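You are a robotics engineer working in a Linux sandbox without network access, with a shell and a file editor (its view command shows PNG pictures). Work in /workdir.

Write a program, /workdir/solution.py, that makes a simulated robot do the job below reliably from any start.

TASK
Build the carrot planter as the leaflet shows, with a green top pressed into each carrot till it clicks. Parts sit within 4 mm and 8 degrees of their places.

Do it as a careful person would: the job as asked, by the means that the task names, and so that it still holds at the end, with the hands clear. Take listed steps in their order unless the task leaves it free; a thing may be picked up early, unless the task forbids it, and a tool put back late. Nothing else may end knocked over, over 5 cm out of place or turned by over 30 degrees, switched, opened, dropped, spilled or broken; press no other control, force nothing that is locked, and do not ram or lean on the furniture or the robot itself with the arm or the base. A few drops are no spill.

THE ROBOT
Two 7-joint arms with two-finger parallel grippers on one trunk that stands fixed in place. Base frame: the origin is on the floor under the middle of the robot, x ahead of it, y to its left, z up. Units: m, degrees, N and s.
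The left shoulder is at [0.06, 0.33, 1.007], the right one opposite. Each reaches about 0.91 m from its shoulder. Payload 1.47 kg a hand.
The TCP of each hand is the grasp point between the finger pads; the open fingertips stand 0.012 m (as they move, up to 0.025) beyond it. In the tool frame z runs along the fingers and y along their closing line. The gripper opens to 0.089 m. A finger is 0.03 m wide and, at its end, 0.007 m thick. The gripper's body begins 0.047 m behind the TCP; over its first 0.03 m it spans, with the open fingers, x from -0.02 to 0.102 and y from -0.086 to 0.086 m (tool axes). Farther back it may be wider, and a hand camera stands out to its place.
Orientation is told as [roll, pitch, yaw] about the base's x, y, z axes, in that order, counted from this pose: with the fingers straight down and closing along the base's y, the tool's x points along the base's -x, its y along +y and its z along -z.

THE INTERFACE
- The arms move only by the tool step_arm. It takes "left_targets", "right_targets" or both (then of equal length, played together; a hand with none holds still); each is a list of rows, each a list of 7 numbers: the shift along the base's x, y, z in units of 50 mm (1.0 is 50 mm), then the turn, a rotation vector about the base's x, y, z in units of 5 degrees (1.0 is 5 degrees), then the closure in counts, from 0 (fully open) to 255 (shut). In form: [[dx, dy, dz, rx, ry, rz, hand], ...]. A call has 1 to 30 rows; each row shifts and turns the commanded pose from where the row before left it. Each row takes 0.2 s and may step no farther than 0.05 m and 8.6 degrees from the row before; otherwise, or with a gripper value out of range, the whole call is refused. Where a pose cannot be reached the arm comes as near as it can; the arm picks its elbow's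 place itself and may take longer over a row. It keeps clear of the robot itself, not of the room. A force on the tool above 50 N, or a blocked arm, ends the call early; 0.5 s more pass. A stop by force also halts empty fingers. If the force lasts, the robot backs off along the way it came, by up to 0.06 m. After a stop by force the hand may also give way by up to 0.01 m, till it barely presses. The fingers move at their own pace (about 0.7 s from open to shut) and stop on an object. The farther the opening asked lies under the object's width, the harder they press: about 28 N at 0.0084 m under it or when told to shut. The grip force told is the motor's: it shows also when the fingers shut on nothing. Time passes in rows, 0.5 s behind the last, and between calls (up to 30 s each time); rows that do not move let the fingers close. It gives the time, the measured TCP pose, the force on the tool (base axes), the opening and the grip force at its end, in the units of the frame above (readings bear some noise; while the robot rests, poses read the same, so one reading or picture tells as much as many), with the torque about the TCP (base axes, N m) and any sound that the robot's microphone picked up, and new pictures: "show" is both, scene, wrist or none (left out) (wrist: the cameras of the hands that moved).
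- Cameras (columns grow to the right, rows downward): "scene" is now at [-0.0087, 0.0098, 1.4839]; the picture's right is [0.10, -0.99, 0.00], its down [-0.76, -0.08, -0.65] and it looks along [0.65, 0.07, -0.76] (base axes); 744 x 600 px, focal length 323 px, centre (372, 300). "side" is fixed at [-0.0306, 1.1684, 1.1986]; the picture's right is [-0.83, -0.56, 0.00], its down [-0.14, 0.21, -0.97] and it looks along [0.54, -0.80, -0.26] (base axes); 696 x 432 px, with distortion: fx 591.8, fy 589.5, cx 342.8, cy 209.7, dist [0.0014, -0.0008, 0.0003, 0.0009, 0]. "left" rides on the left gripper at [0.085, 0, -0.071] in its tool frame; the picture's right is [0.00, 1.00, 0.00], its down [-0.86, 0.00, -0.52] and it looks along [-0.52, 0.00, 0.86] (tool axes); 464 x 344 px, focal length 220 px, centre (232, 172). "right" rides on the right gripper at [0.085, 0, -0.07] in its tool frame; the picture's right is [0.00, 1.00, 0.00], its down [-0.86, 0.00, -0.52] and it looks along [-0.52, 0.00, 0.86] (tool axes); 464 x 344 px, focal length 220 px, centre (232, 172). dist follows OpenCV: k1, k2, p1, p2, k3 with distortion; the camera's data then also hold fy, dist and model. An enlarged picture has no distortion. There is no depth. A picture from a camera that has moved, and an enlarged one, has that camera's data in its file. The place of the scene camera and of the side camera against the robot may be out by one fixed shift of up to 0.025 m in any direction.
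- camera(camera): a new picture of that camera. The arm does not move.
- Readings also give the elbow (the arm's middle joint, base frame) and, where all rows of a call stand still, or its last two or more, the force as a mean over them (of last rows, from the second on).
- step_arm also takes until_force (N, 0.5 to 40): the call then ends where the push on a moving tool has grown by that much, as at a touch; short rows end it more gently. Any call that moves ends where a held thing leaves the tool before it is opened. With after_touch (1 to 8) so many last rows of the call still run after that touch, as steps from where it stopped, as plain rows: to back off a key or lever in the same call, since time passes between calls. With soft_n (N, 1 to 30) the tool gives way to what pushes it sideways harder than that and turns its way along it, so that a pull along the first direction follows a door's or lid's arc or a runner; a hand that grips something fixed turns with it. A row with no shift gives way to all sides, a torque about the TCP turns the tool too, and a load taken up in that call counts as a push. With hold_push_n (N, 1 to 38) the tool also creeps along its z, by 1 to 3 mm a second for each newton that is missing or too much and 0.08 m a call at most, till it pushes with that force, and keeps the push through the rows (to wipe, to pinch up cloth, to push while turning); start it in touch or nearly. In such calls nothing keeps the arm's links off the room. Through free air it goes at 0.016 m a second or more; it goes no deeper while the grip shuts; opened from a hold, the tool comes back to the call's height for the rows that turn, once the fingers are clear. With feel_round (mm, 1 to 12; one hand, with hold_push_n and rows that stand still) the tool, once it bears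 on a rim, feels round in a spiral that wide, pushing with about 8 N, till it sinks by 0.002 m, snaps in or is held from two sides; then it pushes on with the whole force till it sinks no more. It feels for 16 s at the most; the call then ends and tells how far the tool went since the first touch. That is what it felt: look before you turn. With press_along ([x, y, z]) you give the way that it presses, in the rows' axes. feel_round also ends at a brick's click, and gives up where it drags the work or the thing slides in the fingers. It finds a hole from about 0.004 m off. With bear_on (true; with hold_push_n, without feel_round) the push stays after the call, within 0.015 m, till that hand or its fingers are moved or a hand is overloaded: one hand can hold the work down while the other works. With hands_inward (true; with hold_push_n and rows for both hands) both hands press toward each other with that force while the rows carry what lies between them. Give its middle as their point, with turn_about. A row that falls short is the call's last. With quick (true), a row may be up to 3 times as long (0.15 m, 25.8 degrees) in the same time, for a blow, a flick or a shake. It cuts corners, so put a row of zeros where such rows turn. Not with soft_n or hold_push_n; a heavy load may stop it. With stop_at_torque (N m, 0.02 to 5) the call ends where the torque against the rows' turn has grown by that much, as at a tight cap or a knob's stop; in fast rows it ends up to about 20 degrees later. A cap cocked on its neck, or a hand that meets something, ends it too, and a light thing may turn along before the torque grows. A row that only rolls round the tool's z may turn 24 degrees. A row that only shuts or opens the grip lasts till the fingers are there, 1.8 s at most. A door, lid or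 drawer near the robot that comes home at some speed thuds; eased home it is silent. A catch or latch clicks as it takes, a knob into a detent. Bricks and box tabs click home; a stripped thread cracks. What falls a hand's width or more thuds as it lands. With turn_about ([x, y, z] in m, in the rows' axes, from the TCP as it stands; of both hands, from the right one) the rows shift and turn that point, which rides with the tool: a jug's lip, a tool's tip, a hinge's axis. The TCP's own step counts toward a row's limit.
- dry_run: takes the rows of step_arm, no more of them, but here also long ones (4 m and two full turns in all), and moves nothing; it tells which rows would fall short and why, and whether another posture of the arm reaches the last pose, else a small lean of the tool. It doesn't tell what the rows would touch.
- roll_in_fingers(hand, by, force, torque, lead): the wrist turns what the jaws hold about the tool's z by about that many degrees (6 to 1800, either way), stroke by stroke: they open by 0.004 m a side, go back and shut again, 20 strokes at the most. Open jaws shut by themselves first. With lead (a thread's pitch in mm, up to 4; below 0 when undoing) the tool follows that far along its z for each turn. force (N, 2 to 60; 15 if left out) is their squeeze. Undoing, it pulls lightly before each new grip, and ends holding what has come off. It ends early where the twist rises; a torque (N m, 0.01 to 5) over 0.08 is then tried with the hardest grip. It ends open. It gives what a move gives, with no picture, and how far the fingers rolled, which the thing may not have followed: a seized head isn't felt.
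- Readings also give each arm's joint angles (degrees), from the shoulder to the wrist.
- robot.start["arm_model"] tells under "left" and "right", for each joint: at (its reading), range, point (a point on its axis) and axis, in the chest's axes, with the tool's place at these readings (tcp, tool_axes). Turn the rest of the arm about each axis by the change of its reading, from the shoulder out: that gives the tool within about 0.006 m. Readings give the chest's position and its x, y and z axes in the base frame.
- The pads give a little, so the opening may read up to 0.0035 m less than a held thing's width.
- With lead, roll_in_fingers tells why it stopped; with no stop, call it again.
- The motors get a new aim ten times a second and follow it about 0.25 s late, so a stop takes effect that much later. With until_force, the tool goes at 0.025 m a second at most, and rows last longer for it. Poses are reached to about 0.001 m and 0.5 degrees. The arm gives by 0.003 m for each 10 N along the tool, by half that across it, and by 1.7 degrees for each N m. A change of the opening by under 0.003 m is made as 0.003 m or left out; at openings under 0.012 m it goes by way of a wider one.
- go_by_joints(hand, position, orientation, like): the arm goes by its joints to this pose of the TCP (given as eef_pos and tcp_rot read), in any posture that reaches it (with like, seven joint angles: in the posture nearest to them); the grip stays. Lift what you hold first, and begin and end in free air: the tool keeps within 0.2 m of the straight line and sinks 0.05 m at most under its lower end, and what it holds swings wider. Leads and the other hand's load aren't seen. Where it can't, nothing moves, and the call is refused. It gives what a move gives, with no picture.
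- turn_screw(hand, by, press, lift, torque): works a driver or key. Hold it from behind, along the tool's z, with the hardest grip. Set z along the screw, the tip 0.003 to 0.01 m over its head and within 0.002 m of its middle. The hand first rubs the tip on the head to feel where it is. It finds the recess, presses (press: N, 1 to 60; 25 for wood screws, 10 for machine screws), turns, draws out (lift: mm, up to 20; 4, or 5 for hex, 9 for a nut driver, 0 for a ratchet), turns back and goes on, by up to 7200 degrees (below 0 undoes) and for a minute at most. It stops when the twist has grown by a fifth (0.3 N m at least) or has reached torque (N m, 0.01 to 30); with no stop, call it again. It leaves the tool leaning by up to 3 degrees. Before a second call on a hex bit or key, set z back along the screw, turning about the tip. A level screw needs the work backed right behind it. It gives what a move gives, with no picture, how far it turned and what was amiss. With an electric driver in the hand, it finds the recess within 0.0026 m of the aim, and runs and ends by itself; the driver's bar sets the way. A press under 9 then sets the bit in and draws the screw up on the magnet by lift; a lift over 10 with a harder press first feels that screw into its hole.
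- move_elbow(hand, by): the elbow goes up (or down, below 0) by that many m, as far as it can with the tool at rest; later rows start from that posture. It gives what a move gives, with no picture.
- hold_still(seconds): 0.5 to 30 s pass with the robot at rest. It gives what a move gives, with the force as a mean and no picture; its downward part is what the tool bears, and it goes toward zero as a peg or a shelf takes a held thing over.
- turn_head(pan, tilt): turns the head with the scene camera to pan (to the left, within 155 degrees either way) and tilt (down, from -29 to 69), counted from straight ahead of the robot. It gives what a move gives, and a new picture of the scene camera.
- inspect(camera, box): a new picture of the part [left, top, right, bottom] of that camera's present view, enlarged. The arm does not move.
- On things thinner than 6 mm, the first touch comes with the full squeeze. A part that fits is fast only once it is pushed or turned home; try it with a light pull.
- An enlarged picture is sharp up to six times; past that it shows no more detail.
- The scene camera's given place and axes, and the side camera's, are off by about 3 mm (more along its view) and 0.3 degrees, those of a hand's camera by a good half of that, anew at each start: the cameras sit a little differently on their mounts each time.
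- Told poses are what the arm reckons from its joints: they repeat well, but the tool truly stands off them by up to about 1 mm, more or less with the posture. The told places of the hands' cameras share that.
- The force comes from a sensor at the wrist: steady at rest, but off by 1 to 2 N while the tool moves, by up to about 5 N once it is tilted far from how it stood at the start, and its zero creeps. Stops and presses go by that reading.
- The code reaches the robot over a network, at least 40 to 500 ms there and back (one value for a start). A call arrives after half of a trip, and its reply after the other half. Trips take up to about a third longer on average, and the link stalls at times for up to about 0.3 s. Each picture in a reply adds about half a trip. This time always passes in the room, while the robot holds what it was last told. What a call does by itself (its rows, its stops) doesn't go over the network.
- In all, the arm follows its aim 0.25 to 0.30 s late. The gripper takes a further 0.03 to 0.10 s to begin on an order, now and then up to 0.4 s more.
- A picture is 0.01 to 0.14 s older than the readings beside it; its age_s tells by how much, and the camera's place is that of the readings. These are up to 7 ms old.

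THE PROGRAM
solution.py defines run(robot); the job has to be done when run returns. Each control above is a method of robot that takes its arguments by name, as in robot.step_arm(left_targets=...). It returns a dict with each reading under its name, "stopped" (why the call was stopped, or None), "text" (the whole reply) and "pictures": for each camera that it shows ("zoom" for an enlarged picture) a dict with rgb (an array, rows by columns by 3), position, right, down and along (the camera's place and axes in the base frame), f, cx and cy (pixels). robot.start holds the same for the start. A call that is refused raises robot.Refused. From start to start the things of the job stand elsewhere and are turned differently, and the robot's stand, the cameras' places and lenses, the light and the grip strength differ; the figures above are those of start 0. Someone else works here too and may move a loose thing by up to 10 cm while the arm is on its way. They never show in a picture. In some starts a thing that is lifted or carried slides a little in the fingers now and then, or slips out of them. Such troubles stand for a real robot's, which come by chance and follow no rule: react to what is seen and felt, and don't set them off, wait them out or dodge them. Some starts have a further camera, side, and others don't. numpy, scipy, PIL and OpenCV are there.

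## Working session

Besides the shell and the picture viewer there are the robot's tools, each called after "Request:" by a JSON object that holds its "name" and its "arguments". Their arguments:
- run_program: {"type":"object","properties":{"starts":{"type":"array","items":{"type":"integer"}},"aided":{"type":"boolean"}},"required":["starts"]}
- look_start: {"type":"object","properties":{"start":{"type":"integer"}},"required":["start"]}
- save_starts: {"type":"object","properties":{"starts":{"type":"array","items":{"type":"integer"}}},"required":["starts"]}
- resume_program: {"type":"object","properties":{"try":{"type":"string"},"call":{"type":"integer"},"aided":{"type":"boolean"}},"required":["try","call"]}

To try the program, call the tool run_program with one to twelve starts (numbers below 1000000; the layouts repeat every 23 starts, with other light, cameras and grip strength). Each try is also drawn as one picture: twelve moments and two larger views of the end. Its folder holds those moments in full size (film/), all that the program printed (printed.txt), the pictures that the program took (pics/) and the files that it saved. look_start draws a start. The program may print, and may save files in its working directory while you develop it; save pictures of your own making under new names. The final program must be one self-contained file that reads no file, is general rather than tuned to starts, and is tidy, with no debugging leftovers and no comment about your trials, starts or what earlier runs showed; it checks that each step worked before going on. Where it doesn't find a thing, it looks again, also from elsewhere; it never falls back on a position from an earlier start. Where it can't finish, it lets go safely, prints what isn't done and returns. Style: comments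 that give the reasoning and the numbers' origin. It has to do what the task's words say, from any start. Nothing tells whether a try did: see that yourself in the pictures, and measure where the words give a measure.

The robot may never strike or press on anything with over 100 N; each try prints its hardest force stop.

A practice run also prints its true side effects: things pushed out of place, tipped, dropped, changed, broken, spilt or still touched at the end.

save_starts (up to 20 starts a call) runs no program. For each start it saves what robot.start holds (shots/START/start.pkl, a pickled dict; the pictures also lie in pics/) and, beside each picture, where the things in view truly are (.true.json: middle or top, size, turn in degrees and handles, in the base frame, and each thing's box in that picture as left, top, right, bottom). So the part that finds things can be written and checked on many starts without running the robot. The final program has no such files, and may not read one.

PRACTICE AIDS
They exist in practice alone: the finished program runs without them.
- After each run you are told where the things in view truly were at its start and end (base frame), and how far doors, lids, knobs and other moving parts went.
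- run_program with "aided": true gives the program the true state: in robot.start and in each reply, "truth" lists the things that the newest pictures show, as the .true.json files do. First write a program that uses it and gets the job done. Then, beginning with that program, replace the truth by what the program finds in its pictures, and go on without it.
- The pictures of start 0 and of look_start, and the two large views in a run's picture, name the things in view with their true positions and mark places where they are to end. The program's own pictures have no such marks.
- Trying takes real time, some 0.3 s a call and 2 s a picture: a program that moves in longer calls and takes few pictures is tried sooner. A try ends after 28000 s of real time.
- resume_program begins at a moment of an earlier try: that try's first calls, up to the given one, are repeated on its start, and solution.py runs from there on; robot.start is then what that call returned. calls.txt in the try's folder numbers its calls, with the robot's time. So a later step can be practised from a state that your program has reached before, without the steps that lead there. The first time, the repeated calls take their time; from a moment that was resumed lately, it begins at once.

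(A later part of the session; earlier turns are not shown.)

```bash
cd /workdir && cat src/10_geometry.py src/20_arm.py src/30_models.py
```

```text
"""Builds the carrot planter in the leaflet's order: side panels, end panels, soil board, carrots, tops, sign.

The mat, the planter's base, the racks and the leaflet are fixed to each other and to the table, so the
program first finds this "kit" in its pictures and from then on works in the kit's frame: origin on the mat
under the middle of the base, x away from the robot, y to the left, z up. Lengths are in millimetres and
angles in degrees, except in the calls to the robot and in the small corrections of the pose fits (radians).
"""
import functools
import itertools

import cv2
import numpy as np
from scipy.sparse.csgraph import dijkstra
from scipy.spatial import ConvexHull
from scipy.spatial.transform import Rotation

# ----------------------------------------------------------------------------------------------------------
# Poses and solids
# ----------------------------------------------------------------------------------------------------------

EX, EY, EZ = np.eye(3)
RANDOM = np.random.default_rng(0)


def unit(v):
    v = np.asarray(v, float)
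    return v / np.maximum(np.linalg.norm(v, axis=-1, keepdims=True), 1e-12)


def rot(axis, degrees):
    return Rotation.from_rotvec(unit(axis) * np.radians(degrees)[..., None]).as_matrix()


def axes(z, x):
    """The rotation with this z axis and with its x axis as near to x as can be."""
    z = unit(z)
    y = unit(np.cross(z, x))
    return np.column_stack([np.cross(y, z), y, z])


def pose(p=(0, 0, 0), R=np.eye(3)):
    """A 4 by 4 pose, or a stack of them."""
    T = np.zeros(np.broadcast_shapes(np.shape(p)[:-1], R.shape[:-2]) + (4, 4))
    T[..., :3, :3], T[..., :3, 3], T[..., 3, 3] = R, p, 1
    return T


def inv(T):
    return np.linalg.inv(T)


def apply(T, points):
    return np.asarray(points, float) @ T[:3, :3].T + T[:3, 3]


def raised(T, height):
    return pose(height * EZ) @ T


def nudge(step):
    """The pose change made of a shift and a rotation vector (radians)."""
    return pose(step[:3], Rotation.from_rotvec(step[3:]).as_matrix())


def difference(A, B):
    """Distance and angle between two poses."""
    cos = (np.trace(A[:3, :3].T @ B[:3, :3]) - 1) / 2
    return np.linalg.norm(A[:3, 3] - B[:3, 3]), np.degrees(np.arccos(np.clip(cos, -1, 1)))


def angle(a, b):
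    return np.degrees(np.arccos(np.clip(np.sum(unit(a) * unit(b), -1), -1, 1)))


def block(centre, half, radius=0.0, R=np.eye(3)):
    """A solid: a box grown by a radius, kept as its pose with a fifth column (half sizes, radius)."""
    return np.column_stack([pose(centre, R), [*half, radius]])


def box(x, y, z):
    spans = np.array([x, y, z], float)
    return block(spans.mean(1), np.ptp(spans, axis=1) / 2)


def rod(a, b, radius, half_width=0.0):
    """A capsule from a to b, widened by half_width along x."""
    along = np.subtract(b, a) + 1e-6 * EZ
    return block(np.add(a, b) / 2, (half_width, 0, np.linalg.norm(along) / 2), radius, axes(along, EX))


def placed(T, solids):
    """The solids moved by a pose, or by each of a stack of poses."""
    frames = T[..., None, :, :] @ solids[..., :4]
    return np.concatenate([frames, np.broadcast_to(solids[..., 4:], frames.shape[:-1] + (1,))], -1)


def gaps(moving, fixed, enough=20.0):
    """For each of a stack of solid sets, its least distance from the fixed solids, up to `enough`.

    Pairs that may be near are tried along their separating axes, which never overstates the distance.
    """
    stack = moving.reshape(-1, *moving.shape[-3:])
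    least = np.full(len(stack), float(enough))
    centre = stack[..., :3, 3]
    reach = np.linalg.norm(stack[..., :3, 4], axis=-1) + stack[..., 3, 4] + enough
    span = np.einsum("bij,bj->bi", np.abs(fixed[:, :3, :3]), fixed[:, :3, 4]) + fixed[:, 3:, 4]
    low, high = (centre - reach[..., None]).min((0, 1)), (centre + reach[..., None]).max((0, 1))
    for other in fixed[np.all((fixed[:, :3, 3] + span > low) & (fixed[:, :3, 3] - span < high), 1)]:
        local, size = (centre - other[:3, 3]) @ other[:3, :3], other[:3, 4]
        outside = local - np.clip(local, -size, size)
        near = np.sum(outside ** 2, -1) < (reach + other[3, 4]) ** 2
        if not near.any():
            continue
        own, offset = stack[near], local[near]
        frame, half = own[:, :3, :3].transpose(0, 2, 1) @ other[:3, :3], own[:, :3, 4]
        back = np.einsum("nij,nj->ni", frame, offset)
        normals = unit(np.concatenate([
            frame, np.broadcast_to(np.eye(3), frame.shape), outside[near][:, None],
            (back - np.clip(back, -half, half))[:, None] @ frame,
            np.cross(frame[:, :, None], np.eye(3)).reshape(-1, 9, 3)], 1) + 1e-9)
        apart = (np.abs(normals @ offset[..., None]) - np.abs(normals @ frame.transpose(0, 2, 1)) @ half[..., None])
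        apart = (apart[..., 0] - np.abs(normals) @ size).max(1) - own[:, 3, 4] - other[3, 4]
        np.minimum.at(least, np.nonzero(near)[0], apart)
    return least.reshape(moving.shape[:-3])


def first_hit(eye, rays, solids):
    """How far each ray from the eye gets before it meets a solid. Rounded solids count as square here."""
    reach = np.full(len(rays), 1e4)
    for solid in solids:
        half, offset = solid[:3, 4] + solid[3, 4] - 0.3, eye - solid[:3, 3]
        clear = offset @ offset - half @ half
        near = np.flatnonzero(-rays @ offset > np.sqrt(clear)) if clear > 0 else np.arange(len(rays))
        start, way = (offset @ solid[:3, :3])[:, None], solid[:3, :3].T @ rays[near].T + 1e-9
        a, b = (-half[:, None] - start) / way, (half[:, None] - start) / way
        enter, leave = np.minimum(a, b).max(0), np.maximum(a, b).min(0)
        reach[near] = np.where((enter < leave) & (enter > 0), np.minimum(enter, reach[near]), reach[near])
    return reach


def hidden(points, eye, solids):
    """Which points the solids hide from the eye. Points on a solid's near side count as seen."""
    return first_hit(eye, unit(points - eye), solids) < np.linalg.norm(points - eye, axis=1)


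# ----------------------------------------------------------------------------------------------------------
# The robot's arms and grippers
# ----------------------------------------------------------------------------------------------------------

HANDS = ("left", "right")
OTHER = {"left": "right", "right": "left"}
FINGERS_DOWN = np.diag([-1.0, 1.0, -1.0])

# The chain of robot.start["arm_model"], turned back to all joints at zero: the axes alternate between z and
# y, and the left arm counts its z joints the other way round.
SHOULDER = {"left": np.array([60.0, 330, 1007]), "right": np.array([60.0, -330, 1007])}
MIRROR = {"left": np.array([-1.0, 1, -1, 1, -1, 1, -1]), "right": np.ones(7)}
UPPER_ARM, FOREARM, WRIST = np.array([[52.5, 0, 293], [-77.5, 0, 342.5], [-76, 0, 246.9]])
# Its joint ranges, with elbow and wrist cut short of where the arm folds onto itself.
JOINT_LOW = np.array([-175.0, -116, -175, 23, -175, -95, -175])
JOINT_HIGH = np.array([175.0, 118, 175, 168, 175, 135, 175])
REST = np.array([0.0, -40, 0, 95, 0, 100])

# Capsules (two ends, radius) that cover the right arm's links as pictures show them, in the frames that
# link_frames gives. The left arm is its mirror image.
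CAPSULES = [
    [((0, 0, 90), (0, 0, 190), 56), ((0, 10, 190), (20, 50, 245), 50), ((20, 50, 245), (52, 45, 293), 52)],
    [((0, 0, 0), (0, -50, 0), 54), ((0, -58, 0), (-77, -58, 60), 42), ((-77, -35, 75), (-77, 0, 130), 48)],
    [((0, 0, -220), (0, 0, -130), 45), ((0, -10, -130), (0, -45, -70), 44), ((0, -45, -70), (0, -52, 3), 46)],
    [((0, 0, 0), (-76, 0, -10), 46), ((-76, 0, -10), (-76, 0, 60), 44), ((0, 0, 0), (-60, 0, 40), 42)]]
LINKS = {hand: [np.array([rod(np.multiply(a, (1, side, 1)), np.multiply(b, (1, side, 1)), r) for a, b, r in link])
                for link in CAPSULES] for hand, side in (("left", -1), ("right", 1))}
# The deck, the mast with the head, and the columns that the shoulders stand on.
TRUNK = np.array([box((-400, 175), (-450, 450), (0, 745)), rod((-70, 0, 750), (-70, 0, 1480), 95)])
COLUMN = {hand: rod(at - 260 * EZ, at, 80)[None] for hand, at in SHOULDER.items()}

CAMERA_ON_HAND = pose((85, 0, -70.5), axes((-0.515, 0, 0.857), EY))
FULL_OPENING = 88.8


def spin(axis, radians):
    c, s = np.cos(radians), np.sin(radians)
    R = np.zeros(np.shape(radians) + (3, 3))
    i, j = (axis + 1) % 3, (axis + 2) % 3
    R[..., axis, axis], R[..., i, i], R[..., j, j], R[..., i, j], R[..., j, i] = 1, c, c, -s, s
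    return R


def link_frames(hand, joints):
    """Poses of upper arm, forearm (two links), wrist and tool in the robot's base frame."""
    q = np.moveaxis(np.radians(joints * MIRROR[hand]), -1, 0)
    R3 = spin(2, q[0]) @ spin(1, q[1]) @ spin(2, q[2])
    R4 = R3 @ spin(1, q[3])
    R5 = R4 @ spin(2, q[4])
    R6 = R5 @ spin(1, q[5])
    elbow = SHOULDER[hand] + R3 @ UPPER_ARM
    wrist = elbow + R4 @ FOREARM
    frames = np.tile(np.eye(4), (5, *q[0].shape, 1, 1))
    frames[..., :3, :3] = R3, R4, R5, R6, R6 @ spin(2, q[6] + np.pi)
    frames[..., :3, 3] = 0 * elbow + SHOULDER[hand], elbow, wrist, wrist, wrist + R6 @ WRIST
    return frames


def postures(hand, T):
    """Joint angles that put the tool at T (base frame): one family, sampled over the last joint.

    The last joint fixes the wrist's place and so the elbow's bend; the elbow then has to swing round the
    line from shoulder to wrist until the forearm is square to the wrist's hinge.
    """
    q7 = np.radians(np.arange(-172, 172, 0.75))
    R6 = T[:3, :3] @ spin(2, np.pi - q7)
    line = T[:3, 3] - R6 @ WRIST - SHOULDER[hand]
    length = np.linalg.norm(line, axis=1)
    foot = (UPPER_ARM @ UPPER_ARM - FOREARM @ FOREARM + length ** 2) / (2 * length)
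    height = np.sqrt(np.maximum(UPPER_ARM @ UPPER_ARM - foot ** 2, 0))
    rise = np.arctan2(height, foot) + np.arctan2(UPPER_ARM[0], UPPER_ARM[2])
    fall = np.arctan2(height, length - foot) - np.arctan2(FOREARM[0], FOREARM[2])
    line = unit(line)
    along = np.sum(line * R6[:, :, 1], 1)
    across = R6[:, :, 1] - along[:, None] * line
    cos = along / np.tan(fall) / np.maximum(np.linalg.norm(across, axis=1), 1e-9)
    k = np.repeat(np.flatnonzero((height > 0) & (np.abs(cos) <= 1)), 2)
    sin = np.sqrt(1 - cos[k] ** 2) * np.resize([1, -1], len(k))
    line, across, rise, fall, R6 = line[k], unit(across[k]), rise[k, None], fall[k, None], R6[k]
    out = cos[k, None] * across + sin[:, None] * np.cross(line, across)
    a3, a5 = np.cos(rise) * line + np.sin(rise) * out, np.cos(fall) * line - np.sin(fall) * out
    a4, a6, a7 = np.cross(out, line), R6[:, :, 1], R6[:, :, 2]
    q1 = np.arctan2(a3[:, 1], a3[:, 0])

    def turn(a, b, about):
        return np.arctan2(np.sum(np.cross(a, b) * about, 1), np.sum(a * b, 1))

    q = np.degrees(np.column_stack([q1, np.arccos(np.clip(a3[:, 2], -1, 1)), turn(spin(2, q1) @ EY, a4, a3),
                                    rise + fall, turn(a4, a6, a5), turn(a5, a7, a6), q7[k]]))
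    q = np.vstack([q, q * [1, -1, 1, 1, 1, 1, 1] + [180, 0, 180, 0, 0, 0, 0]])
    q = (q * MIRROR[hand] + 180) % 360 - 180
    return q[np.all((q > JOINT_LOW + 3) & (q < JOINT_HIGH - 3), 1)]


def knuckle_swing(opening):
    """Each finger rides on 55 mm links that stand at 40.15 degrees to the tool's z when fully open."""
    return 40.15 - np.degrees(np.arcsin((opening / 2 - 8.95) / 55))


def fingertip(opening):
    """How far the fingertips stand beyond the TCP: 12 mm when open, nearly 25 mm when about shut."""
    return 55 * np.cos(np.radians(40.15 - knuckle_swing(opening))) - 30


def finger_solids(opening):
    """A 7 mm plate carries the pad; from 9 mm behind the tip a narrower rib makes the finger 14 mm thick."""
    y, z = opening / 2, fingertip(opening)
    one = np.array([box((-15.5, 15.5), (y, y + 7), (z - 40, z)), box((-9.5, 9.5), (y + 7, y + 14), (z - 42, z - 8.5))])
    return np.concatenate([one, placed(pose(R=rot(EZ, 180)), one)])


def palm_solids(opening):
    """The rest of the hand, measured in pictures and grown by about 2 mm: linkage, housing, camera."""
    y, z = opening / 2, fingertip(opening)
    inner, outer = (0, y + 11.5, z - 45), (0, y + 26, z - 61)
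    knee = np.array([0, 35, -91]) + rot(EX, knuckle_swing(opening)) @ [0, 45, 24]
    linkage = np.array([rod(inner, outer, 7, 5), rod(inner, (0, 20, -76), 7, 9),
                        rod(outer, knee, 8, 1), rod(knee, (0, 35, -91), 8, 1)])
    housing = [block((2, 0, -68), (23, 45, 15), 8), block((0, 0, -115), (22, 33, 22), 18),
               block((-46, 0, -100), (11, 17, 19), 2), rod((0, 0, -140), (0, 0, -175), 41),
               rod((0, 45, -165), (0, -45, -165), 13), rod((85, 0, -88), (38, 0, -122), 9),
               block((91, 0, -81), (12, 13, 12), 2, CAMERA_ON_HAND[:3, :3])]
    return np.concatenate([linkage, placed(pose(R=rot(EZ, 180)), linkage), housing])


def hand_solids(opening):
    return np.concatenate([finger_solids(opening), palm_solids(opening)])


def arm_solids(hand, frames):
    return np.concatenate([placed(frame, link) for frame, link in zip(frames, LINKS[hand])], -3)


def stretch(hand, T):
    """For tool poses in the base frame, the least distance of the wrist from the shoulder (649 at full stretch)."""
    line = T[..., :3, 3] - WRIST[2] * T[..., :3, 2] - SHOULDER[hand]
    along = np.sum(line * T[..., :3, 2], -1)
    return np.hypot(along, np.sqrt(np.sum(line ** 2, -1) - along ** 2 + 1e-6) + WRIST[0])


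# ----------------------------------------------------------------------------------------------------------
# The kit and its parts. All sizes were measured in enlarged pictures taken from several sides.
# ----------------------------------------------------------------------------------------------------------

def rectangle(x, y, half_x, half_y, z):
    return np.array([(x + a * half_x, y + b * half_y, z) for a, b in ((-1, -1), (1, -1), (1, 1), (-1, 1))], float)


def circle(x, y, radius, z, corners=20):
    a = np.arange(corners) * 2 * np.pi / corners
    return np.column_stack([x + radius * np.cos(a), y + radius * np.sin(a), np.full(corners, z)])


def turned(profile):
    """Corners of a convex lathe shape, from its (z, radius) pairs."""
    return np.vstack([circle(0, 0, radius, z, 32) for z, radius in profile])


def slab(outline, half_x):
    """Corners of a flat convex piece, from its (y, z) outline."""
    return np.array([(x, y, z) for y, z in outline for x in (-half_x, half_x)], float)


def corners(solid):
    return apply(solid[:, :4], np.array(list(itertools.product((-1, 1), repeat=3))) * solid[:3, 4])


def surface(pieces, count):
    """Random points on the outside of convex pieces, and their normals."""
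    hulls = [ConvexHull(piece) for piece in pieces]
    triangles = np.vstack([hull.points[hull.simplices] for hull in hulls])
    areas = np.linalg.norm(np.cross(*np.diff(triangles, axis=1).swapaxes(0, 1)), axis=1)
    chosen = RANDOM.choice(len(areas), count, p=areas / areas.sum())
    points = np.einsum("ni,nij->nj", RANDOM.dirichlet(np.ones(3), count), triangles[chosen])
    normals = np.vstack([hull.equations[:, :3] for hull in hulls])[chosen]
    outside = np.all([((points + 0.3 * normals) @ hull.equations[:, :3].T + hull.equations[:, 3]).max(1) > 0
                      for hull in hulls], 0)
    return points[outside], normals[outside]


def evenly(rows, count):
    """So many of the rows, each as far as can be from those before."""
    chosen, distance = [0], np.inf
    while len(chosen) < count:
        distance = np.minimum(distance, np.linalg.norm(rows - rows[chosen[-1]], axis=1))
        chosen.append(distance.argmax())
    return rows[chosen]


class Shape:
    """A thing as solids (to keep clear of), convex pieces (its outline) and closed lines on its faces."""

    def __init__(self, solids, pieces, lines):
        self.solids, self.pieces = np.array(solids), pieces
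        marks = []
        for line, facing in lines:
            for a, b in zip(line, np.roll(line, -1, 0)):
                length = np.linalg.norm(b - a)
                count = max(1, int(length / (2.5 if length < 40 else 7)))
                marks += [(a + (b - a) * (i + 0.5) / count, unit(b - a), facing) for i in range(count)]
        self.marks = np.array(marks, float).reshape(-1, 3, 3)


TABLE_Z, BASE_Z, POST_Z, SOCKET_Z, RACK_Z = -8.0, 16.0, 82.0, 40.0, 10.0
MIDDLE_Y, SOCKET_Y = 20.0, -147.0
HOLE_YS = 42.0 * np.arange(-2, 3)
TABLE = box((-295, 560), (-625, 625), (-70, TABLE_Z))
MAT = box((-245, 85), (-410, 410), (-30, 0))
# Fixed blocks as (x, y, half x, half y, top): the base, its socket for the sign, the racks of the side and end
# panels, the sign's stand, and the two blocks with spare holes for tops and carrots.
BLOCKS = [(0, 0, 50, 175, BASE_Z), (0, SOCKET_Y, 13.9, 13.9, SOCKET_Z), (-115, 0, 34.7, 125.3, RACK_Z),
          (-130, 290, 15.7, 72.2, RACK_Z), (45, -290, 17.7, 17.7, 22), (-77.5, -305, 50.4, 77.9, 12),
          (7.5, 305, 55, 82.4, 32)]


def kit_shape():
    solids = [TABLE, MAT] + [box((x - a, x + a), (y - b, y + b), (-20, z)) for x, y, a, b, z in BLOCKS]
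    lines = [rectangle(*sizes) for sizes in BLOCKS + [(-80, 0, 165, 410, 0), (0, SOCKET_Y, 5.6, 5.6, SOCKET_Z)]]
    lines += [circle(0, MIDDLE_Y + y, 6.05, BASE_Z) for y in HOLE_YS]
    for (x, y, _, _, z), radius in zip(BLOCKS[-2:], (3.9, 10.55)):
        lines += [circle(x + 32.5 * (-1) ** i, y + 30 * i, radius, z) for i in range(-2, 3)]
    post = [(15, 112), (22.35, 112), (22.35, 117.1), (29.65, 117.1), (29.65, 112), (37, 112), (37, 134), (15, 134),
            (15, 126.65), (20.05, 126.65), (20.05, 119.35), (15, 119.35)]
    for a, b in itertools.product((-1, 1), repeat=2):
        solids.append(block((26 * a, MIDDLE_Y + 123 * b, POST_Z / 2), (11, 11, POST_Z / 2)))
        lines.append(np.array([(a * x, MIDDLE_Y + b * y, POST_Z) for x, y in post]))
    solids += [box((-232, -172), (y - 5, y + 5), (0, 12)) for y in (-105, 105)]
    return Shape(solids, [], [(line, EZ) for line in lines])


KIT = kit_shape()
# The leaflet leans back by 30 degrees on a prop and is turned a little toward the robot's left.
LEAFLET = placed(pose((120, 20, TABLE_Z), rot(EZ, -5.5)), np.array([
    *placed(pose(R=rot(EY, 29.5)), box((-3, 10), (-218, 218), (0, 312))[None]),
    box((0, 185), (-218, 218), (-5, 4)), box((90, 185), (-150, 150), (0, 150))]))
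# The table stands in a corner, with a second table on its left.
ROOM = np.array([box((-2000, 1000), (-900, -606), (-800, 2000)), box((540, 900), (-900, 2000), (-800, 2000)),
                 box((-80, 560), (625, 2000), (-70, 10)), box((-80, 560), (800, 2000), (0, 120)), *LEAFLET])


def ramp(value, low, high):
    return np.clip((value - low) / (high - low), 0, 1)


# Colour classes, from 0 to 1. Each camera is first balanced so that the kit's wood reads as WOOD.
WOOD = np.array([175, 147, 103])


def orange(r, g, b):
    """Shaded wood is nearly as saturated as a carrot, but yellower; an overexposed carrot is yellower too."""
    return ramp(g / r - 0.15 * ramp(g, 100, 140), 0.66, 0.58) * ramp(b / g, 0.56, 0.44) * ramp(r, 45, 75)


def green(r, g, b):
    return ramp(g / (np.maximum(r, b) + 3), 1.15, 1.4)


def white(r, g, b):
    """Bluer than the table, brighter and less blue than the mat."""
    return ramp(b / r, 0.74, 0.82) * ramp(b / r - r / 500, 0.88, 0.78) * ramp(r, 65, 95)


def brown(r, g, b):
    """Wood, mat and paper all have a green of about the cube root of r r b; the soil board is redder."""
    return ramp(g / np.cbrt(r * r * b), 0.97, 0.93) * ramp(b / r, 0.22, 0.32) * ramp(b / r, 0.9, 0.8)


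def black(r, g, b):
    return ramp(np.maximum(r, np.maximum(g, b)), 60, 35)


class Kind(Shape):
    """A sort of part. Its frame is the kit's when it is built in, with the origin at the middle of its foot.

    `same` are the turns about its middle that leave it looking the same, `rests` the ways it may lie about,
    and `coloured` tells which points of its surface have its colour.
    """

    def __init__(self, name, colour, solids, pieces, lines, same, rests, coloured=lambda x, y, z: True):
        super().__init__(solids, pieces, lines)
        self.name, self.colour, self.rests = name, colour, np.array(rests)
        self.corners = np.vstack(pieces)
        self.middle = EZ * self.corners[:, 2].max() / 2
        self.radius = np.linalg.norm(self.corners - self.middle, axis=1).max()
        self.same = [pose(self.middle - R @ self.middle, R) for R in [np.eye(3)] + same]
        points, normals = surface(pieces, 6000)
        self.points = evenly(points, 40)
        keep = np.ones(len(points), bool) & coloured(*points.T)
        self.skin = evenly(np.hstack([points, 3 * normals])[keep], 160).reshape(-1, 2, 3) / [[1], [3]]

    def at(self, middle, R):
        return pose(middle - R @ self.middle, R)


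def panel_kind(name, half, rests):
    """A white board, 6 by 54 mm in section, whose edges are chamfered by 1.5 mm at the top and the foot."""
    rims = [rectangle(0, 0, 3 - cut, half - cut, z) for cut, z in ((1.2, 0), (0, 1.5), (0, 52.5), (1.2, 54))]
    faces = [(np.array([(3 * x, y, z) for y, z in ((-half, 1.5), (half, 1.5), (half, 52.5), (-half, 52.5))]), x * EX)
             for x in (-1, 1)]
    return Kind(name, white, [box((-3, 3), (-half, half), (0, 54))], [np.vstack(rims)], faces, HALF_TURNS, rests)


def soil_kind():
    solids = [box((-29, 29), (-111.1, 111.1), (0, 8)), box((-14, 14), (-129, 129), (0, 8))]
    side = np.array([(14, -129), (14, -111.1), (29, -111.1), (29, 111.1), (14, 111.1), (14, 129)])
    lines = [(line, facing) for z, facing in ((0, -EZ), (8, EZ))
             for line in [np.column_stack([np.vstack([side, -side]), np.full(12, z)])]
             + [circle(0, y, 14.75, z, 24) for y in HOLE_YS]]
    return Kind("soil board", brown, solids, [corners(s) for s in solids], lines, HALF_TURNS, [UPRIGHT, FLAT],
                lambda x, y, z: np.hypot(x, y - HOLE_YS[:, None]).min(0) > 15)


def carrot_kind():
    heights, radii = np.transpose(CARROT_PROFILE)
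    solids = [block(z * EZ, (0, 0, 2), np.interp(z, heights, radii)) for z in (5, 13, 22, 32, 43, 55, 68, 82)]
    solids.append(block(93 * EZ, (4.5, 4.5, 0), 7))
    crown = [(circle(0, 0, radius, 100), EZ) for radius in (3.8, radii[-1])]
    return Kind("carrot", orange, solids, [turned(CARROT_PROFILE)], crown, [], [rot(EY, 85), UPRIGHT, rot(EY, 180)])


def top_kind():
    side = np.array([(0, 13), (5.3, 13), (9.2, 20), (13.2, 30), (15.4, 39), (16, 45), (15.3, 49), (13.6, 50.6),
                     (11.5, 49.7), (8.5, 46.3), (5.4, 41.5), (0, 28)])
    middle = np.array([(5.3, 13), (5.4, 41.5), (4.3, 50), (2.7, 56), (1.2, 59.3), (0, 60)])
    leaves = [side, side * (-1, 1), np.vstack([middle, middle * (-1, 1)])]
    pieces = [turned([(0, 2.6), (1, 3.5), (10, 3.5)]), turned([(10, 7), (13, 7)])] + [slab(leaf, 4) for leaf in leaves]
    solids = [rod(3.5 * EZ, 10 * EZ, 3.5), block(11.5 * EZ, (5, 5, 0), 1.8), box((-4, 4), (-4.5, 4.5), (13, 60))]
    solids += [block((0, 7.6 * y, 32.5), (2, 2.6, 16.5), 2, rot(EX, -17 * y)) for y in (-1, 1)]
    return Kind("top", green, solids, pieces, [], HALF_TURNS[2:], [rot(EY, 93), UPRIGHT, rot(EX, 74)])


def sign_kind():
    solids = [box((-5, 5), (-5, 5), (0, 86)), box((-4, 4), (-36, 36), (85, 127))]
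    faces = [(np.array([(4.2 * x, y, z) for y, z in ((-33, 88), (33, 88), (33, 124), (-33, 124))]), x * EX)
             for x in (-1, 1)]
    return Kind("sign", black, solids, [corners(s) for s in solids], faces, [], [FLAT, FLAT.T, UPRIGHT],
                lambda x, y, z: (np.abs(y) < 33) & (np.abs(z - 106) < 17))


HALF_TURNS = [rot(axis, 180) for axis in np.eye(3)]
UPRIGHT, FLAT = np.eye(3), rot(EY, 90)
CARROT_PROFILE = [(0, 2.3), (1.2, 3.2), (8, 5), (17, 6.95), (25, 8.45), (35, 10.05), (45, 11.4), (55, 12.55),
                  (65, 13.4), (75, 14.05), (83, 14.4), (88, 14.5), (92, 14.1), (95, 13.35), (98, 11.9), (100, 9.9)]
SIDE_PANEL = panel_kind("side panel", 116, [UPRIGHT, FLAT])
END_PANEL = panel_kind("end panel", 19.4, [UPRIGHT, FLAT, rot(EX, 30), rot(EX, 60), rot(EX, 90)])
SOIL, CARROT, TOP, SIGN = soil_kind(), carrot_kind(), top_kind(), sign_kind()
```

```bash
cd /workdir && cat src/40_vision.py src/55_find.py
```

```text
# ----------------------------------------------------------------------------------------------------------
# Seeing: shapes are laid over the edges in the pictures
# ----------------------------------------------------------------------------------------------------------

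def spread(shift, degrees):
    """Covariance of a pose correction, from its standard deviations."""
    return np.diag(np.concatenate([np.ones(3) * shift, np.ones(3) * np.radians(degrees)]) ** 2)


class View:
    """A picture with its camera's pose (x right, y down, z ahead) and the robot's solids at that time."""

    def __init__(self, picture, T, robot_solids, balance=1.0):
        self.rgb = cv2.GaussianBlur(np.asarray(picture["rgb"] * balance, np.float32), (0, 0), 0.8) + 1
        self.f, self.centre = picture["f"], np.array([picture["cx"], picture["cy"]])
        self.size = np.array(self.rgb.shape[1::-1])
        self.T, self.robot_solids = T, robot_solids

    @property
    def eye(self):
        return self.T[:3, 3]

    def project(self, points):
        """Pixels of the points, and how many pixels a millimetre makes at each."""
        local = (points - self.eye) @ self.T[:3, :3]
        scale = self.f / np.maximum(local[..., 2], 1.0)
        return self.centre + local[..., :2] * scale[..., None], scale

    def sparse(self):
        """Every other pixel: colours, rays, and how far each gets to room or robot, table, mat and wood."""
        pixels = grid(*[np.arange(1, size, 2) for size in self.size])
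        rays = unit((pixels.reshape(-1, 2) - self.centre) / self.f @ self.T[:3, :2].T + self.T[:3, 2])
        groups = [np.concatenate([ROOM, self.robot_solids])] + np.split(KIT.solids, [1, 2])
        return self.sample(pixels), rays, [first_hit(self.eye, rays, group) for group in groups]

    def holds(self, pixels):
        return np.all((pixels > 4) & (pixels < self.size - 4), -1)

    def shows(self, points, solids):
        cover = np.concatenate([solids, self.robot_solids])
        return self.holds(self.project(points)[0]) & ~hidden(points, self.eye, cover)

    def sample(self, grid):
        """Colours at a grid of pixel places, red first. Pixel centres lie at the halves."""
        colours = cv2.remap(self.rgb, (grid - 0.5).astype(np.float32), None, cv2.INTER_LINEAR,
                            borderMode=cv2.BORDER_REPLICATE)
        return np.moveaxis(colours, -1, 0)


def outlines(view, shape, T):
    """For each convex piece, the corners on its outline and their pixels."""
    for piece in shape.pieces:
        points = apply(T, piece)
        pixels = view.project(points)[0]
        order = cv2.convexHull(pixels.astype(np.float32), returnPoints=False)[:, 0]
        yield points[order], pixels[order]


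def expected_edges(view, shape, T, solids):
    """Points where the view should show an edge of the shape, the edges' normals, and which are outline."""
    marks = shape.marks @ T[:3, :3].T
    marks[:, 0] += T[:3, 3]
    marks = marks[np.sum(unit(view.eye - marks[:, 0]) * marks[:, 2], 1) > 0.2]
    points, tangents = [marks[:, 0]], [marks[:, 1]]
    loops = list(outlines(view, shape, T))
    for loop, pixels in loops:
        lengths = np.linalg.norm(np.roll(pixels, -1, 0) - pixels, axis=1) + 1e-9
        ends = np.cumsum(lengths)
        arc = np.arange(2, ends[-1], max(4, 1.2 * view.project(loop)[1].mean(), ends[-1] / 240))
        i = np.searchsorted(ends, arc)
        sides = (np.roll(loop, -1, 0) - loop)[i]
        along = loop[i] + sides * (1 - (ends[i] - arc) / lengths[i])[:, None]
        outer, spots = np.ones(len(i), bool), view.project(along)[0]
        for _, other in loops:
            if other is not pixels:
                normals = unit((np.roll(other, -1, 0) - other)[:, ::-1] * (1, -1))
                outer &= (spots @ normals.T - np.sum(other * normals, 1)).max(1) > 1.5
        points.append(along[outer])
        tangents.append(unit(sides[outer]))
    points, tangents = np.vstack(points), np.vstack(tangents)
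    seen = np.flatnonzero(view.shows(points, solids))
    seen = seen[::len(seen) // 700 + 1]
    direction = view.project(points[seen] + 0.1 * tangents[seen])[0] - view.project(points[seen])[0]
    return points[seen], unit(direction[:, ::-1] * (1, -1)), seen >= len(marks)


def found_edges(view, pixels, normals, reach, colour, coloured):
    """The strongest colour steps across each expected edge: their offsets in pixels and strengths (0 to 1).

    `coloured` tells, from 0 to 1, how far a step has to lead out of the given colour in order to count.
    """
    offsets = np.arange(-reach - 4, reach + 4.1, 0.5)
    grid = pixels[:, None] + offsets[:, None] * normals[:, None]
    sideways = (normals[:, ::-1] * (1, -1))[:, None]
    profile = sum(view.sample(grid + k * sideways) for k in (-1.5, 0, 1.5)) / 3
    step = np.linalg.norm(np.roll(profile, -2, 2) - np.roll(profile, 2, 2), axis=0)
    grain = 3 + 1.5 * np.percentile(step, 30)
    before, after = np.roll(step, 1, 1), np.roll(step, -1, 1)
    strength = ((step >= before) & (step > after)) * np.maximum(0, 1 - grain / (step + 1e-6))
    if np.any(coloured):
        member = colour(*profile)
        inside = np.maximum(np.roll(member, 4, 1), np.roll(member, 8, 1))
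        outside = np.minimum(np.roll(member, -4, 1), np.roll(member, -8, 1))
        strength *= 1 - coloured[:, None] * (1 - ramp(inside - outside, 0, 0.6))
    strength[:, np.abs(offsets) > reach] = 0
    exact = offsets + 0.25 * (before - after) / np.minimum(before - 2 * step + after, -1e-3)
    best = np.argsort(-strength, 1)[:, :int(3 + reach / 8)]
    return np.take_along_axis(exact, best, 1), np.take_along_axis(strength, best, 1)


def fit(shape, T, views, solids, prior, pivot=None, doubt=None, rounds=3):
    """Moves a shape from T until its edges lie on those in the views.

    `prior` is the covariance of the correction about `pivot`, and `doubt` how widely to search, if that is
    less. Since a neighbouring edge is easily taken for the right one, many first guesses are followed and
    the one that explains the most edges wins. Returns the pose, its covariance, and the share of the
    expected edges that were found.
    """
    pivot = apply(T, shape.middle) if pivot is None else pivot
    doubt = prior if doubt is None else doubt
    stiffness, total, share, covariance = inv(prior), np.zeros(6), 0.0, prior
    # Orange and green stand out against everything; white is also the leaflet's colour.
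    trust = {CARROT: 1.0, TOP: 1.0, SIDE_PANEL: 0.4, END_PANEL: 0.4}.get(shape, 0.0)
    for _ in range(rounds):
        slopes, offsets, strengths, noise = [], [], [], []
        for view in views:
            points, normals, outline = expected_edges(view, shape, T, solids)
            if len(points) < 6:
                continue
            pixels, scale = view.project(points)
            depthwise = -np.sum(normals * (pixels - view.centre), 1) / view.f
            shift = scale[:, None] * np.column_stack([normals, depthwise]) @ view.T[:3, :3].T
            slope = np.hstack([shift, np.cross(points - pivot, shift)])
            reach = int(np.clip(4 + 3 * np.sqrt(np.sum(slope @ doubt * slope, 1)).mean(), 5, 72))
            offset, strength = found_edges(view, pixels, normals, reach, trust and shape.colour, trust * outline)
            padding = ((0, 0), (0, 12 - offset.shape[1]))
            slopes.append(slope)
            offsets.append(np.pad(offset, padding))
            strengths.append(np.pad(strength, padding))
            noise.append(np.hypot(0.7, 0.2 * scale))
        if not slopes:
            return T, covariance, 0.0
        slope, offset, strength, noise = map(np.concatenate, (slopes, offsets, strengths, noise))
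        used = max(1, np.count_nonzero(strength.any(0)))
        offset, strength = offset[:, :used], strength[:, :used]
        play = np.sqrt(np.sum(slope @ doubt * slope, 1))
        count = int(np.clip(8 * np.mean(play / noise), 4, 80))
        steps = np.random.default_rng(0).normal(size=(count, 6)) @ np.linalg.cholesky(doubt).T
        steps[0] = 0
        for narrowing in (0.7, 0.5, 0.35, 0.25, 0.15, 0.08, 0.03, 0, 0):
            width = np.hypot(narrowing * play, noise)
            miss = offset - (steps @ slope.T)[..., None]
            match = strength / (1 + (miss / width[:, None]) ** 2 / 3) ** 2
            nearest = match.argmax(2)[..., None]
            miss, match = (np.take_along_axis(a, nearest, 2)[..., 0] for a in (miss, match))
            # Neighbouring points err together, so each counts for a third of a measurement.
            weight = match / width ** 2 / 3
            normal = (slope.T * weight[:, None]) @ slope + stiffness
            pull = (weight * miss) @ slope - (total + steps) @ stiffness
            steps += np.linalg.solve(normal, pull[..., None])[..., 0]
        best = np.argmax(match.sum(1) - 0.5 * np.sum((total + steps) @ stiffness * (total + steps), 1))
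        T = pose(pivot) @ nudge(steps[best]) @ pose(-pivot) @ T
        pivot, total = pivot + steps[best, :3], total + steps[best]
        covariance, share = inv(normal[best]), np.mean(match[best] > 0.2)
        doubt = doubt / (25 if share > 0.6 else 3) + covariance
    return T, covariance, share


class Calibration:
    """Where the robot stands in the kit's frame and how its cameras sit, as one Kalman filter.

    The starting errors are the stated ones: up to 25 mm for the scene camera, about 2 mm for the hands'.
    """
    CAMERAS = ("scene",) + HANDS

    def __init__(self):
        self.base = inv(pose((650, 60, 748)))
        self.mounts = {camera: np.eye(4) for camera in self.CAMERAS}
        sizes = [spread((200, 200, 3), (0.03, 0.03, 20)), spread(12, 0.4), spread(2, 0.2), spread(2, 0.2)]
        self.covariance = np.diag(np.concatenate([np.diag(size) for size in sizes]))
        self.wood = {camera: WOOD[None] for camera in self.CAMERAS}

    def balance(self, camera):
        """The gains that give the kit's wood its usual colour, leaving out what was overexposed."""
        seen = self.wood[camera]
        return WOOD / np.median(seen[seen[:, 0] <= max(250, np.percentile(seen[:, 0], 15))], 0)

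    def learn_colour(self, camera, view, solids):
        spots = np.vstack([RANDOM.uniform((x - a, y - b, z), (x + a, y + b, z), (int(a * b / 30), 3))
                           for x, y, a, b, z in BLOCKS])
        colours, before = view.sample(view.project(spots)[0][None])[:, 0].T, self.balance(camera)
        self.wood[camera] = np.vstack([self.wood[camera], colours[view.shows(spots, solids)] / before])
        view.rgb *= self.balance(camera) / before

    def camera_pose(self, camera, picture):
        told = pose(1000 * np.array(picture["position"]), axes(picture["along"], picture["right"]))
        return self.base @ told @ self.mounts[camera]

    def register(self, camera, view, solids, learn=False, doubt=None):
        """Corrects the view's pose by the kit's edges in it and returns the share of them that was found.

        With `learn` the filter takes the correction in.
        """
        effect = np.zeros((6, 24))
        effect[:, :6] = np.eye(6)
        effect[:3, 3:6] = np.cross(np.eye(3), view.eye).T
        i = 6 + 6 * self.CAMERAS.index(camera)
        effect[:, i:i + 6] = np.kron(np.eye(2), view.T[:3, :3])
        # An arm stands off its told pose by up to 1 mm, differently in each posture.
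        prior = effect @ self.covariance @ effect.T + (spread(0.3, 0.03) if camera == "scene" else spread(0.5, 0.08))
        seen, covariance, share = fit(KIT, np.eye(4), [view], solids, prior, view.eye, doubt, 4 if learn else 2)
        if share > 0.5:
            corrected = inv(seen) @ view.T
            change = np.concatenate([corrected[:3, 3] - view.eye, Rotation.from_matrix(seen[:3, :3].T).as_rotvec()])
            view.T = corrected
            if learn:
                self.learn_colour(camera, view, solids)
                gain = self.covariance @ effect.T @ inv(prior)
                self.covariance = self.covariance - gain @ (prior - covariance) @ gain.T
                steps = (gain @ change).reshape(4, 6)
                self.base = nudge(steps[0]) @ self.base
                for name, step in zip(self.CAMERAS, steps[1:]):
                    self.mounts[name] = self.mounts[name] @ nudge(step)
        return share


def grid(xs, ys):
    return np.stack(np.meshgrid(xs, ys), -1)


def find_mat(view):
    """The kit's rough pose, from the pattern that the bluish mat makes among the wood; and how well it matched."""
    plane = np.pad(grid(np.arange(-600, 500, 4.0), np.arange(-900, 900, 4.0)), ((0, 0), (0, 0), (0, 1)))
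    r, _, b = view.sample(view.project(plane)[0])
    bluish = np.clip(6 * (b - r) / (b + r + 10) + 0.3, -1, 1)
    bluish *= view.shows(plane.reshape(-1, 3), ROOM[:0]).reshape(bluish.shape)
    window, results = plane[90:-90, 55:-70], []
    for yaw in range(-25, 26):
        local = window.reshape(-1, 3) @ rot(EZ, yaw)
        mat, table = (np.all(np.abs(local[:, :2] - s[:2, 3]) < s[:2, 4], 1) for s in (MAT, TABLE))
        mat[mat] = ~hidden(local[mat], view.eye @ rot(EZ, yaw), KIT.solids)
        pattern = (2.0 * mat - table).reshape(window.shape[:2])
        scores = cv2.matchTemplate(bluish.astype(np.float32), pattern.astype(np.float32), cv2.TM_CCORR_NORMED)
        row, column = np.unravel_index(scores.argmax(), scores.shape)
        results.append((pose(plane[row, column] - window[0, 0], rot(EZ, yaw)), scores.max()))
    return max(results, key=lambda result: result[1])


class Evidence:
    """What the colours in some views say for or against a kind of part at any pose, given the other parts."""

    def __init__(self, kind, views, others):
        self.kind, self.maps, spots = kind, [], [np.zeros((0, 3))]
        for view in views:
            colours, rays, depths = view.sparse
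            depths = np.array(depths + [first_hit(view.eye, rays, solids) for solids in others])
            member = kind.colour(*colours)
            if kind is SIGN:
                # The lettering belongs to the black face.
                member = cv2.morphologyEx(member, cv2.MORPH_CLOSE, np.ones((5, 5)))
            # The colour counts for nothing before the leaflet, the robot or whatever mostly has it anyway.
            behind = depths.argmin(0)
            usual = np.bincount(behind, member.ravel()) / np.maximum(np.bincount(behind), 1)
            usual[0] = 1
            weight = member * ramp(usual[behind], 0.6, 0.25).reshape(member.shape) - (1 - member)
            depth = depths.min(0)
            self.maps.append((view, weight.astype(np.float32), depth.reshape(member.shape)))
            sure = np.flatnonzero(cv2.erode(weight, np.ones((3, 3))) > 0.3)
            sure = sure[RANDOM.random(len(sure)) < (depth[sure] / view.f) ** 2]
            spots.append(view.eye + rays[sure] * (depth[sure] - RANDOM.exponential(25, len(sure)))[:, None])
        self.spots = np.vstack(spots)

    def weigh(self, poses):
        """For each pose the evidence summed over the surface in sight, and the most that this could be."""
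        points, normals = (self.kind.skin[:, i] @ poses[..., :3, :3].swapaxes(-1, -2) for i in (0, 1))
        points += poses[..., None, :3, 3]
        total, most = 0.0, 0.0
        for view, weight, depth in self.maps:
            if not view.holds(view.project(points[..., :12, :])[0]).any():
                continue
            pixels, toward = view.project(points)[0], view.eye - points
            distance = np.sqrt(np.einsum("...i,...i", toward, toward))
            column, row = np.moveaxis(np.clip(pixels, 0, view.size - 2).astype(int) // 2, -1, 0)
            seen = np.maximum(np.einsum("...i,...i", normals, toward), 0) / distance
            seen *= view.holds(pixels) & (distance < depth[row, column] + 3)
            total, most = total + np.sum(seen * weight[row, column], -1), most + seen.sum(-1)
        return total + np.zeros(poses.shape[:-2]), most + np.zeros(poses.shape[:-2])

    def score(self, poses):
        """The evidence, less a price for reaching into the table or hovering above it."""
        points = self.kind.skin[:40, 0] @ poses[..., :3, :3].swapaxes(-1, -2) + poses[..., None, :3, 3]
        lowest = np.min(points[..., 2] - ground(points), -1)
        return self.weigh(poses)[0] - np.where(lowest < 0, -2 * lowest, 0.15 * lowest)

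    def guesses(self):
        """A few likely poses, best first: random ones at coloured spots, bettered by ever smaller random steps."""
        kind, count = self.kind, 2500
        if len(self.spots) < 5:
            return []
        R = rot(EZ, RANDOM.uniform(0, 360, count)) @ RANDOM.choice(kind.rests, count)
        poses = pose(RANDOM.choice(self.spots, count) - R @ kind.skin[:, 0].mean(0), R)
        scores = self.score(poses)
        for count, size in zip(np.geomspace(120, 16, 16).astype(int), np.geomspace(9, 1, 16)):
            poses = poses[np.argsort(-scores)[:count]]
            steps = RANDOM.normal(size=(count * 12, 2, 3)) * size * RANDOM.random((count * 12, 2, 1))
            steps[::12] = 0
            turns = Rotation.from_rotvec(steps[:, 1] * 2 / min(kind.radius, 60)).as_matrix()
            poses = poses[:, None] @ kind.at(kind.middle + steps[:, 0], turns).reshape(count, 12, 4, 4)
            scores = self.score(poses)
            poses, scores = poses[np.arange(count), scores.argmax(1)], scores.max(1)
        return poses[np.argsort(-scores)[:6]]


def ground(points):
    return np.where(np.all(np.abs(points[..., :2] - MAT[:2, 3]) < MAT[:2, 4], -1), 0, TABLE_Z)


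def search(kind, views, others):
    """The pose of a part of this kind that is none of the others (given by their solids), or None."""
    evidence, solids = Evidence(kind, views, others), np.concatenate([KIT.solids, ROOM, *others])
    best, found = 5.0, None
    for guess in evidence.guesses():
        T, _, share = fit(kind, guess, views, solids, spread((6, 6, 3), 10), doubt=spread(2, 4))
        total, most = evidence.weigh(T)
        if share > 0.5 and total > 0.25 * most and total * share > best:
            best, found = total * share, T
    return found


# ----------------------------------------------------------------------------------------------------------
# Finding the kit and the parts
# ----------------------------------------------------------------------------------------------------------

# Spots on the table for each hand to look at, and from where: every corner is seen from two sides.
VANTAGES = {"left": [((-60, 110, 30), (-0.4, 0.1, 1)), ((90, 320, 20), (-0.1, -0.3, 1)),
                     ((40, 400, 20), (-0.1, 0.6, 1)), ((-130, 340, 20), (-0.3, 0.3, 1))],
            "right": [((-60, -90, 30), (-0.4, -0.1, 1)), ((50, -270, 30), (-0.1, 0.55, 1)),
                      ((50, -320, 30), (-0.1, -0.45, 1)), ((-120, -290, 20), (-0.3, 0, 1))]}


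def find_kit(rig):
    """Fixes the kit's frame from the scene camera, turning the head until it shows the mat."""
    for pan, tilt in ((0, 50), (-25, 50), (25, 50), (0, 35)):
        rig.calibration = Calibration()
        picture = rig.lenses["scene"] = rig.call("turn_head", pan=pan, tilt=tilt)["pictures"]["scene"]
        rig.calibration.base = inv(find_mat(rig.view("scene", picture))[0]) @ rig.calibration.base
        if rig.calibration.register("scene", rig.view("scene", picture), rig.scenery(), True, spread(7, 0.6)) > 0.65:
            for hand in HANDS:
                rig.photograph(hand, learn=True)
            return True
    return False


def scene_views(rig, learn=False):
    """The table's left, middle and right, enlarged."""
    return [rig.photograph("scene", rectangle(-30, y, 180, 110, 30), learn) for y in (370, 0, -330)]


def survey(rig, hands=HANDS):
    """Views of the whole table from many sides, which also teach the calibration."""
    views = []
    for hand in hands:
        rig.rest(OTHER[hand])
        for spot, side in VANTAGES[hand]:
            rig.aim_camera(hand, np.array([spot], float), 270, lambda outward: angle(outward, side) / 5)
            views.append(rig.photograph(hand, learn=True))
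    rig.rest(hands[-1])
    return views + scene_views(rig, learn=True)
```

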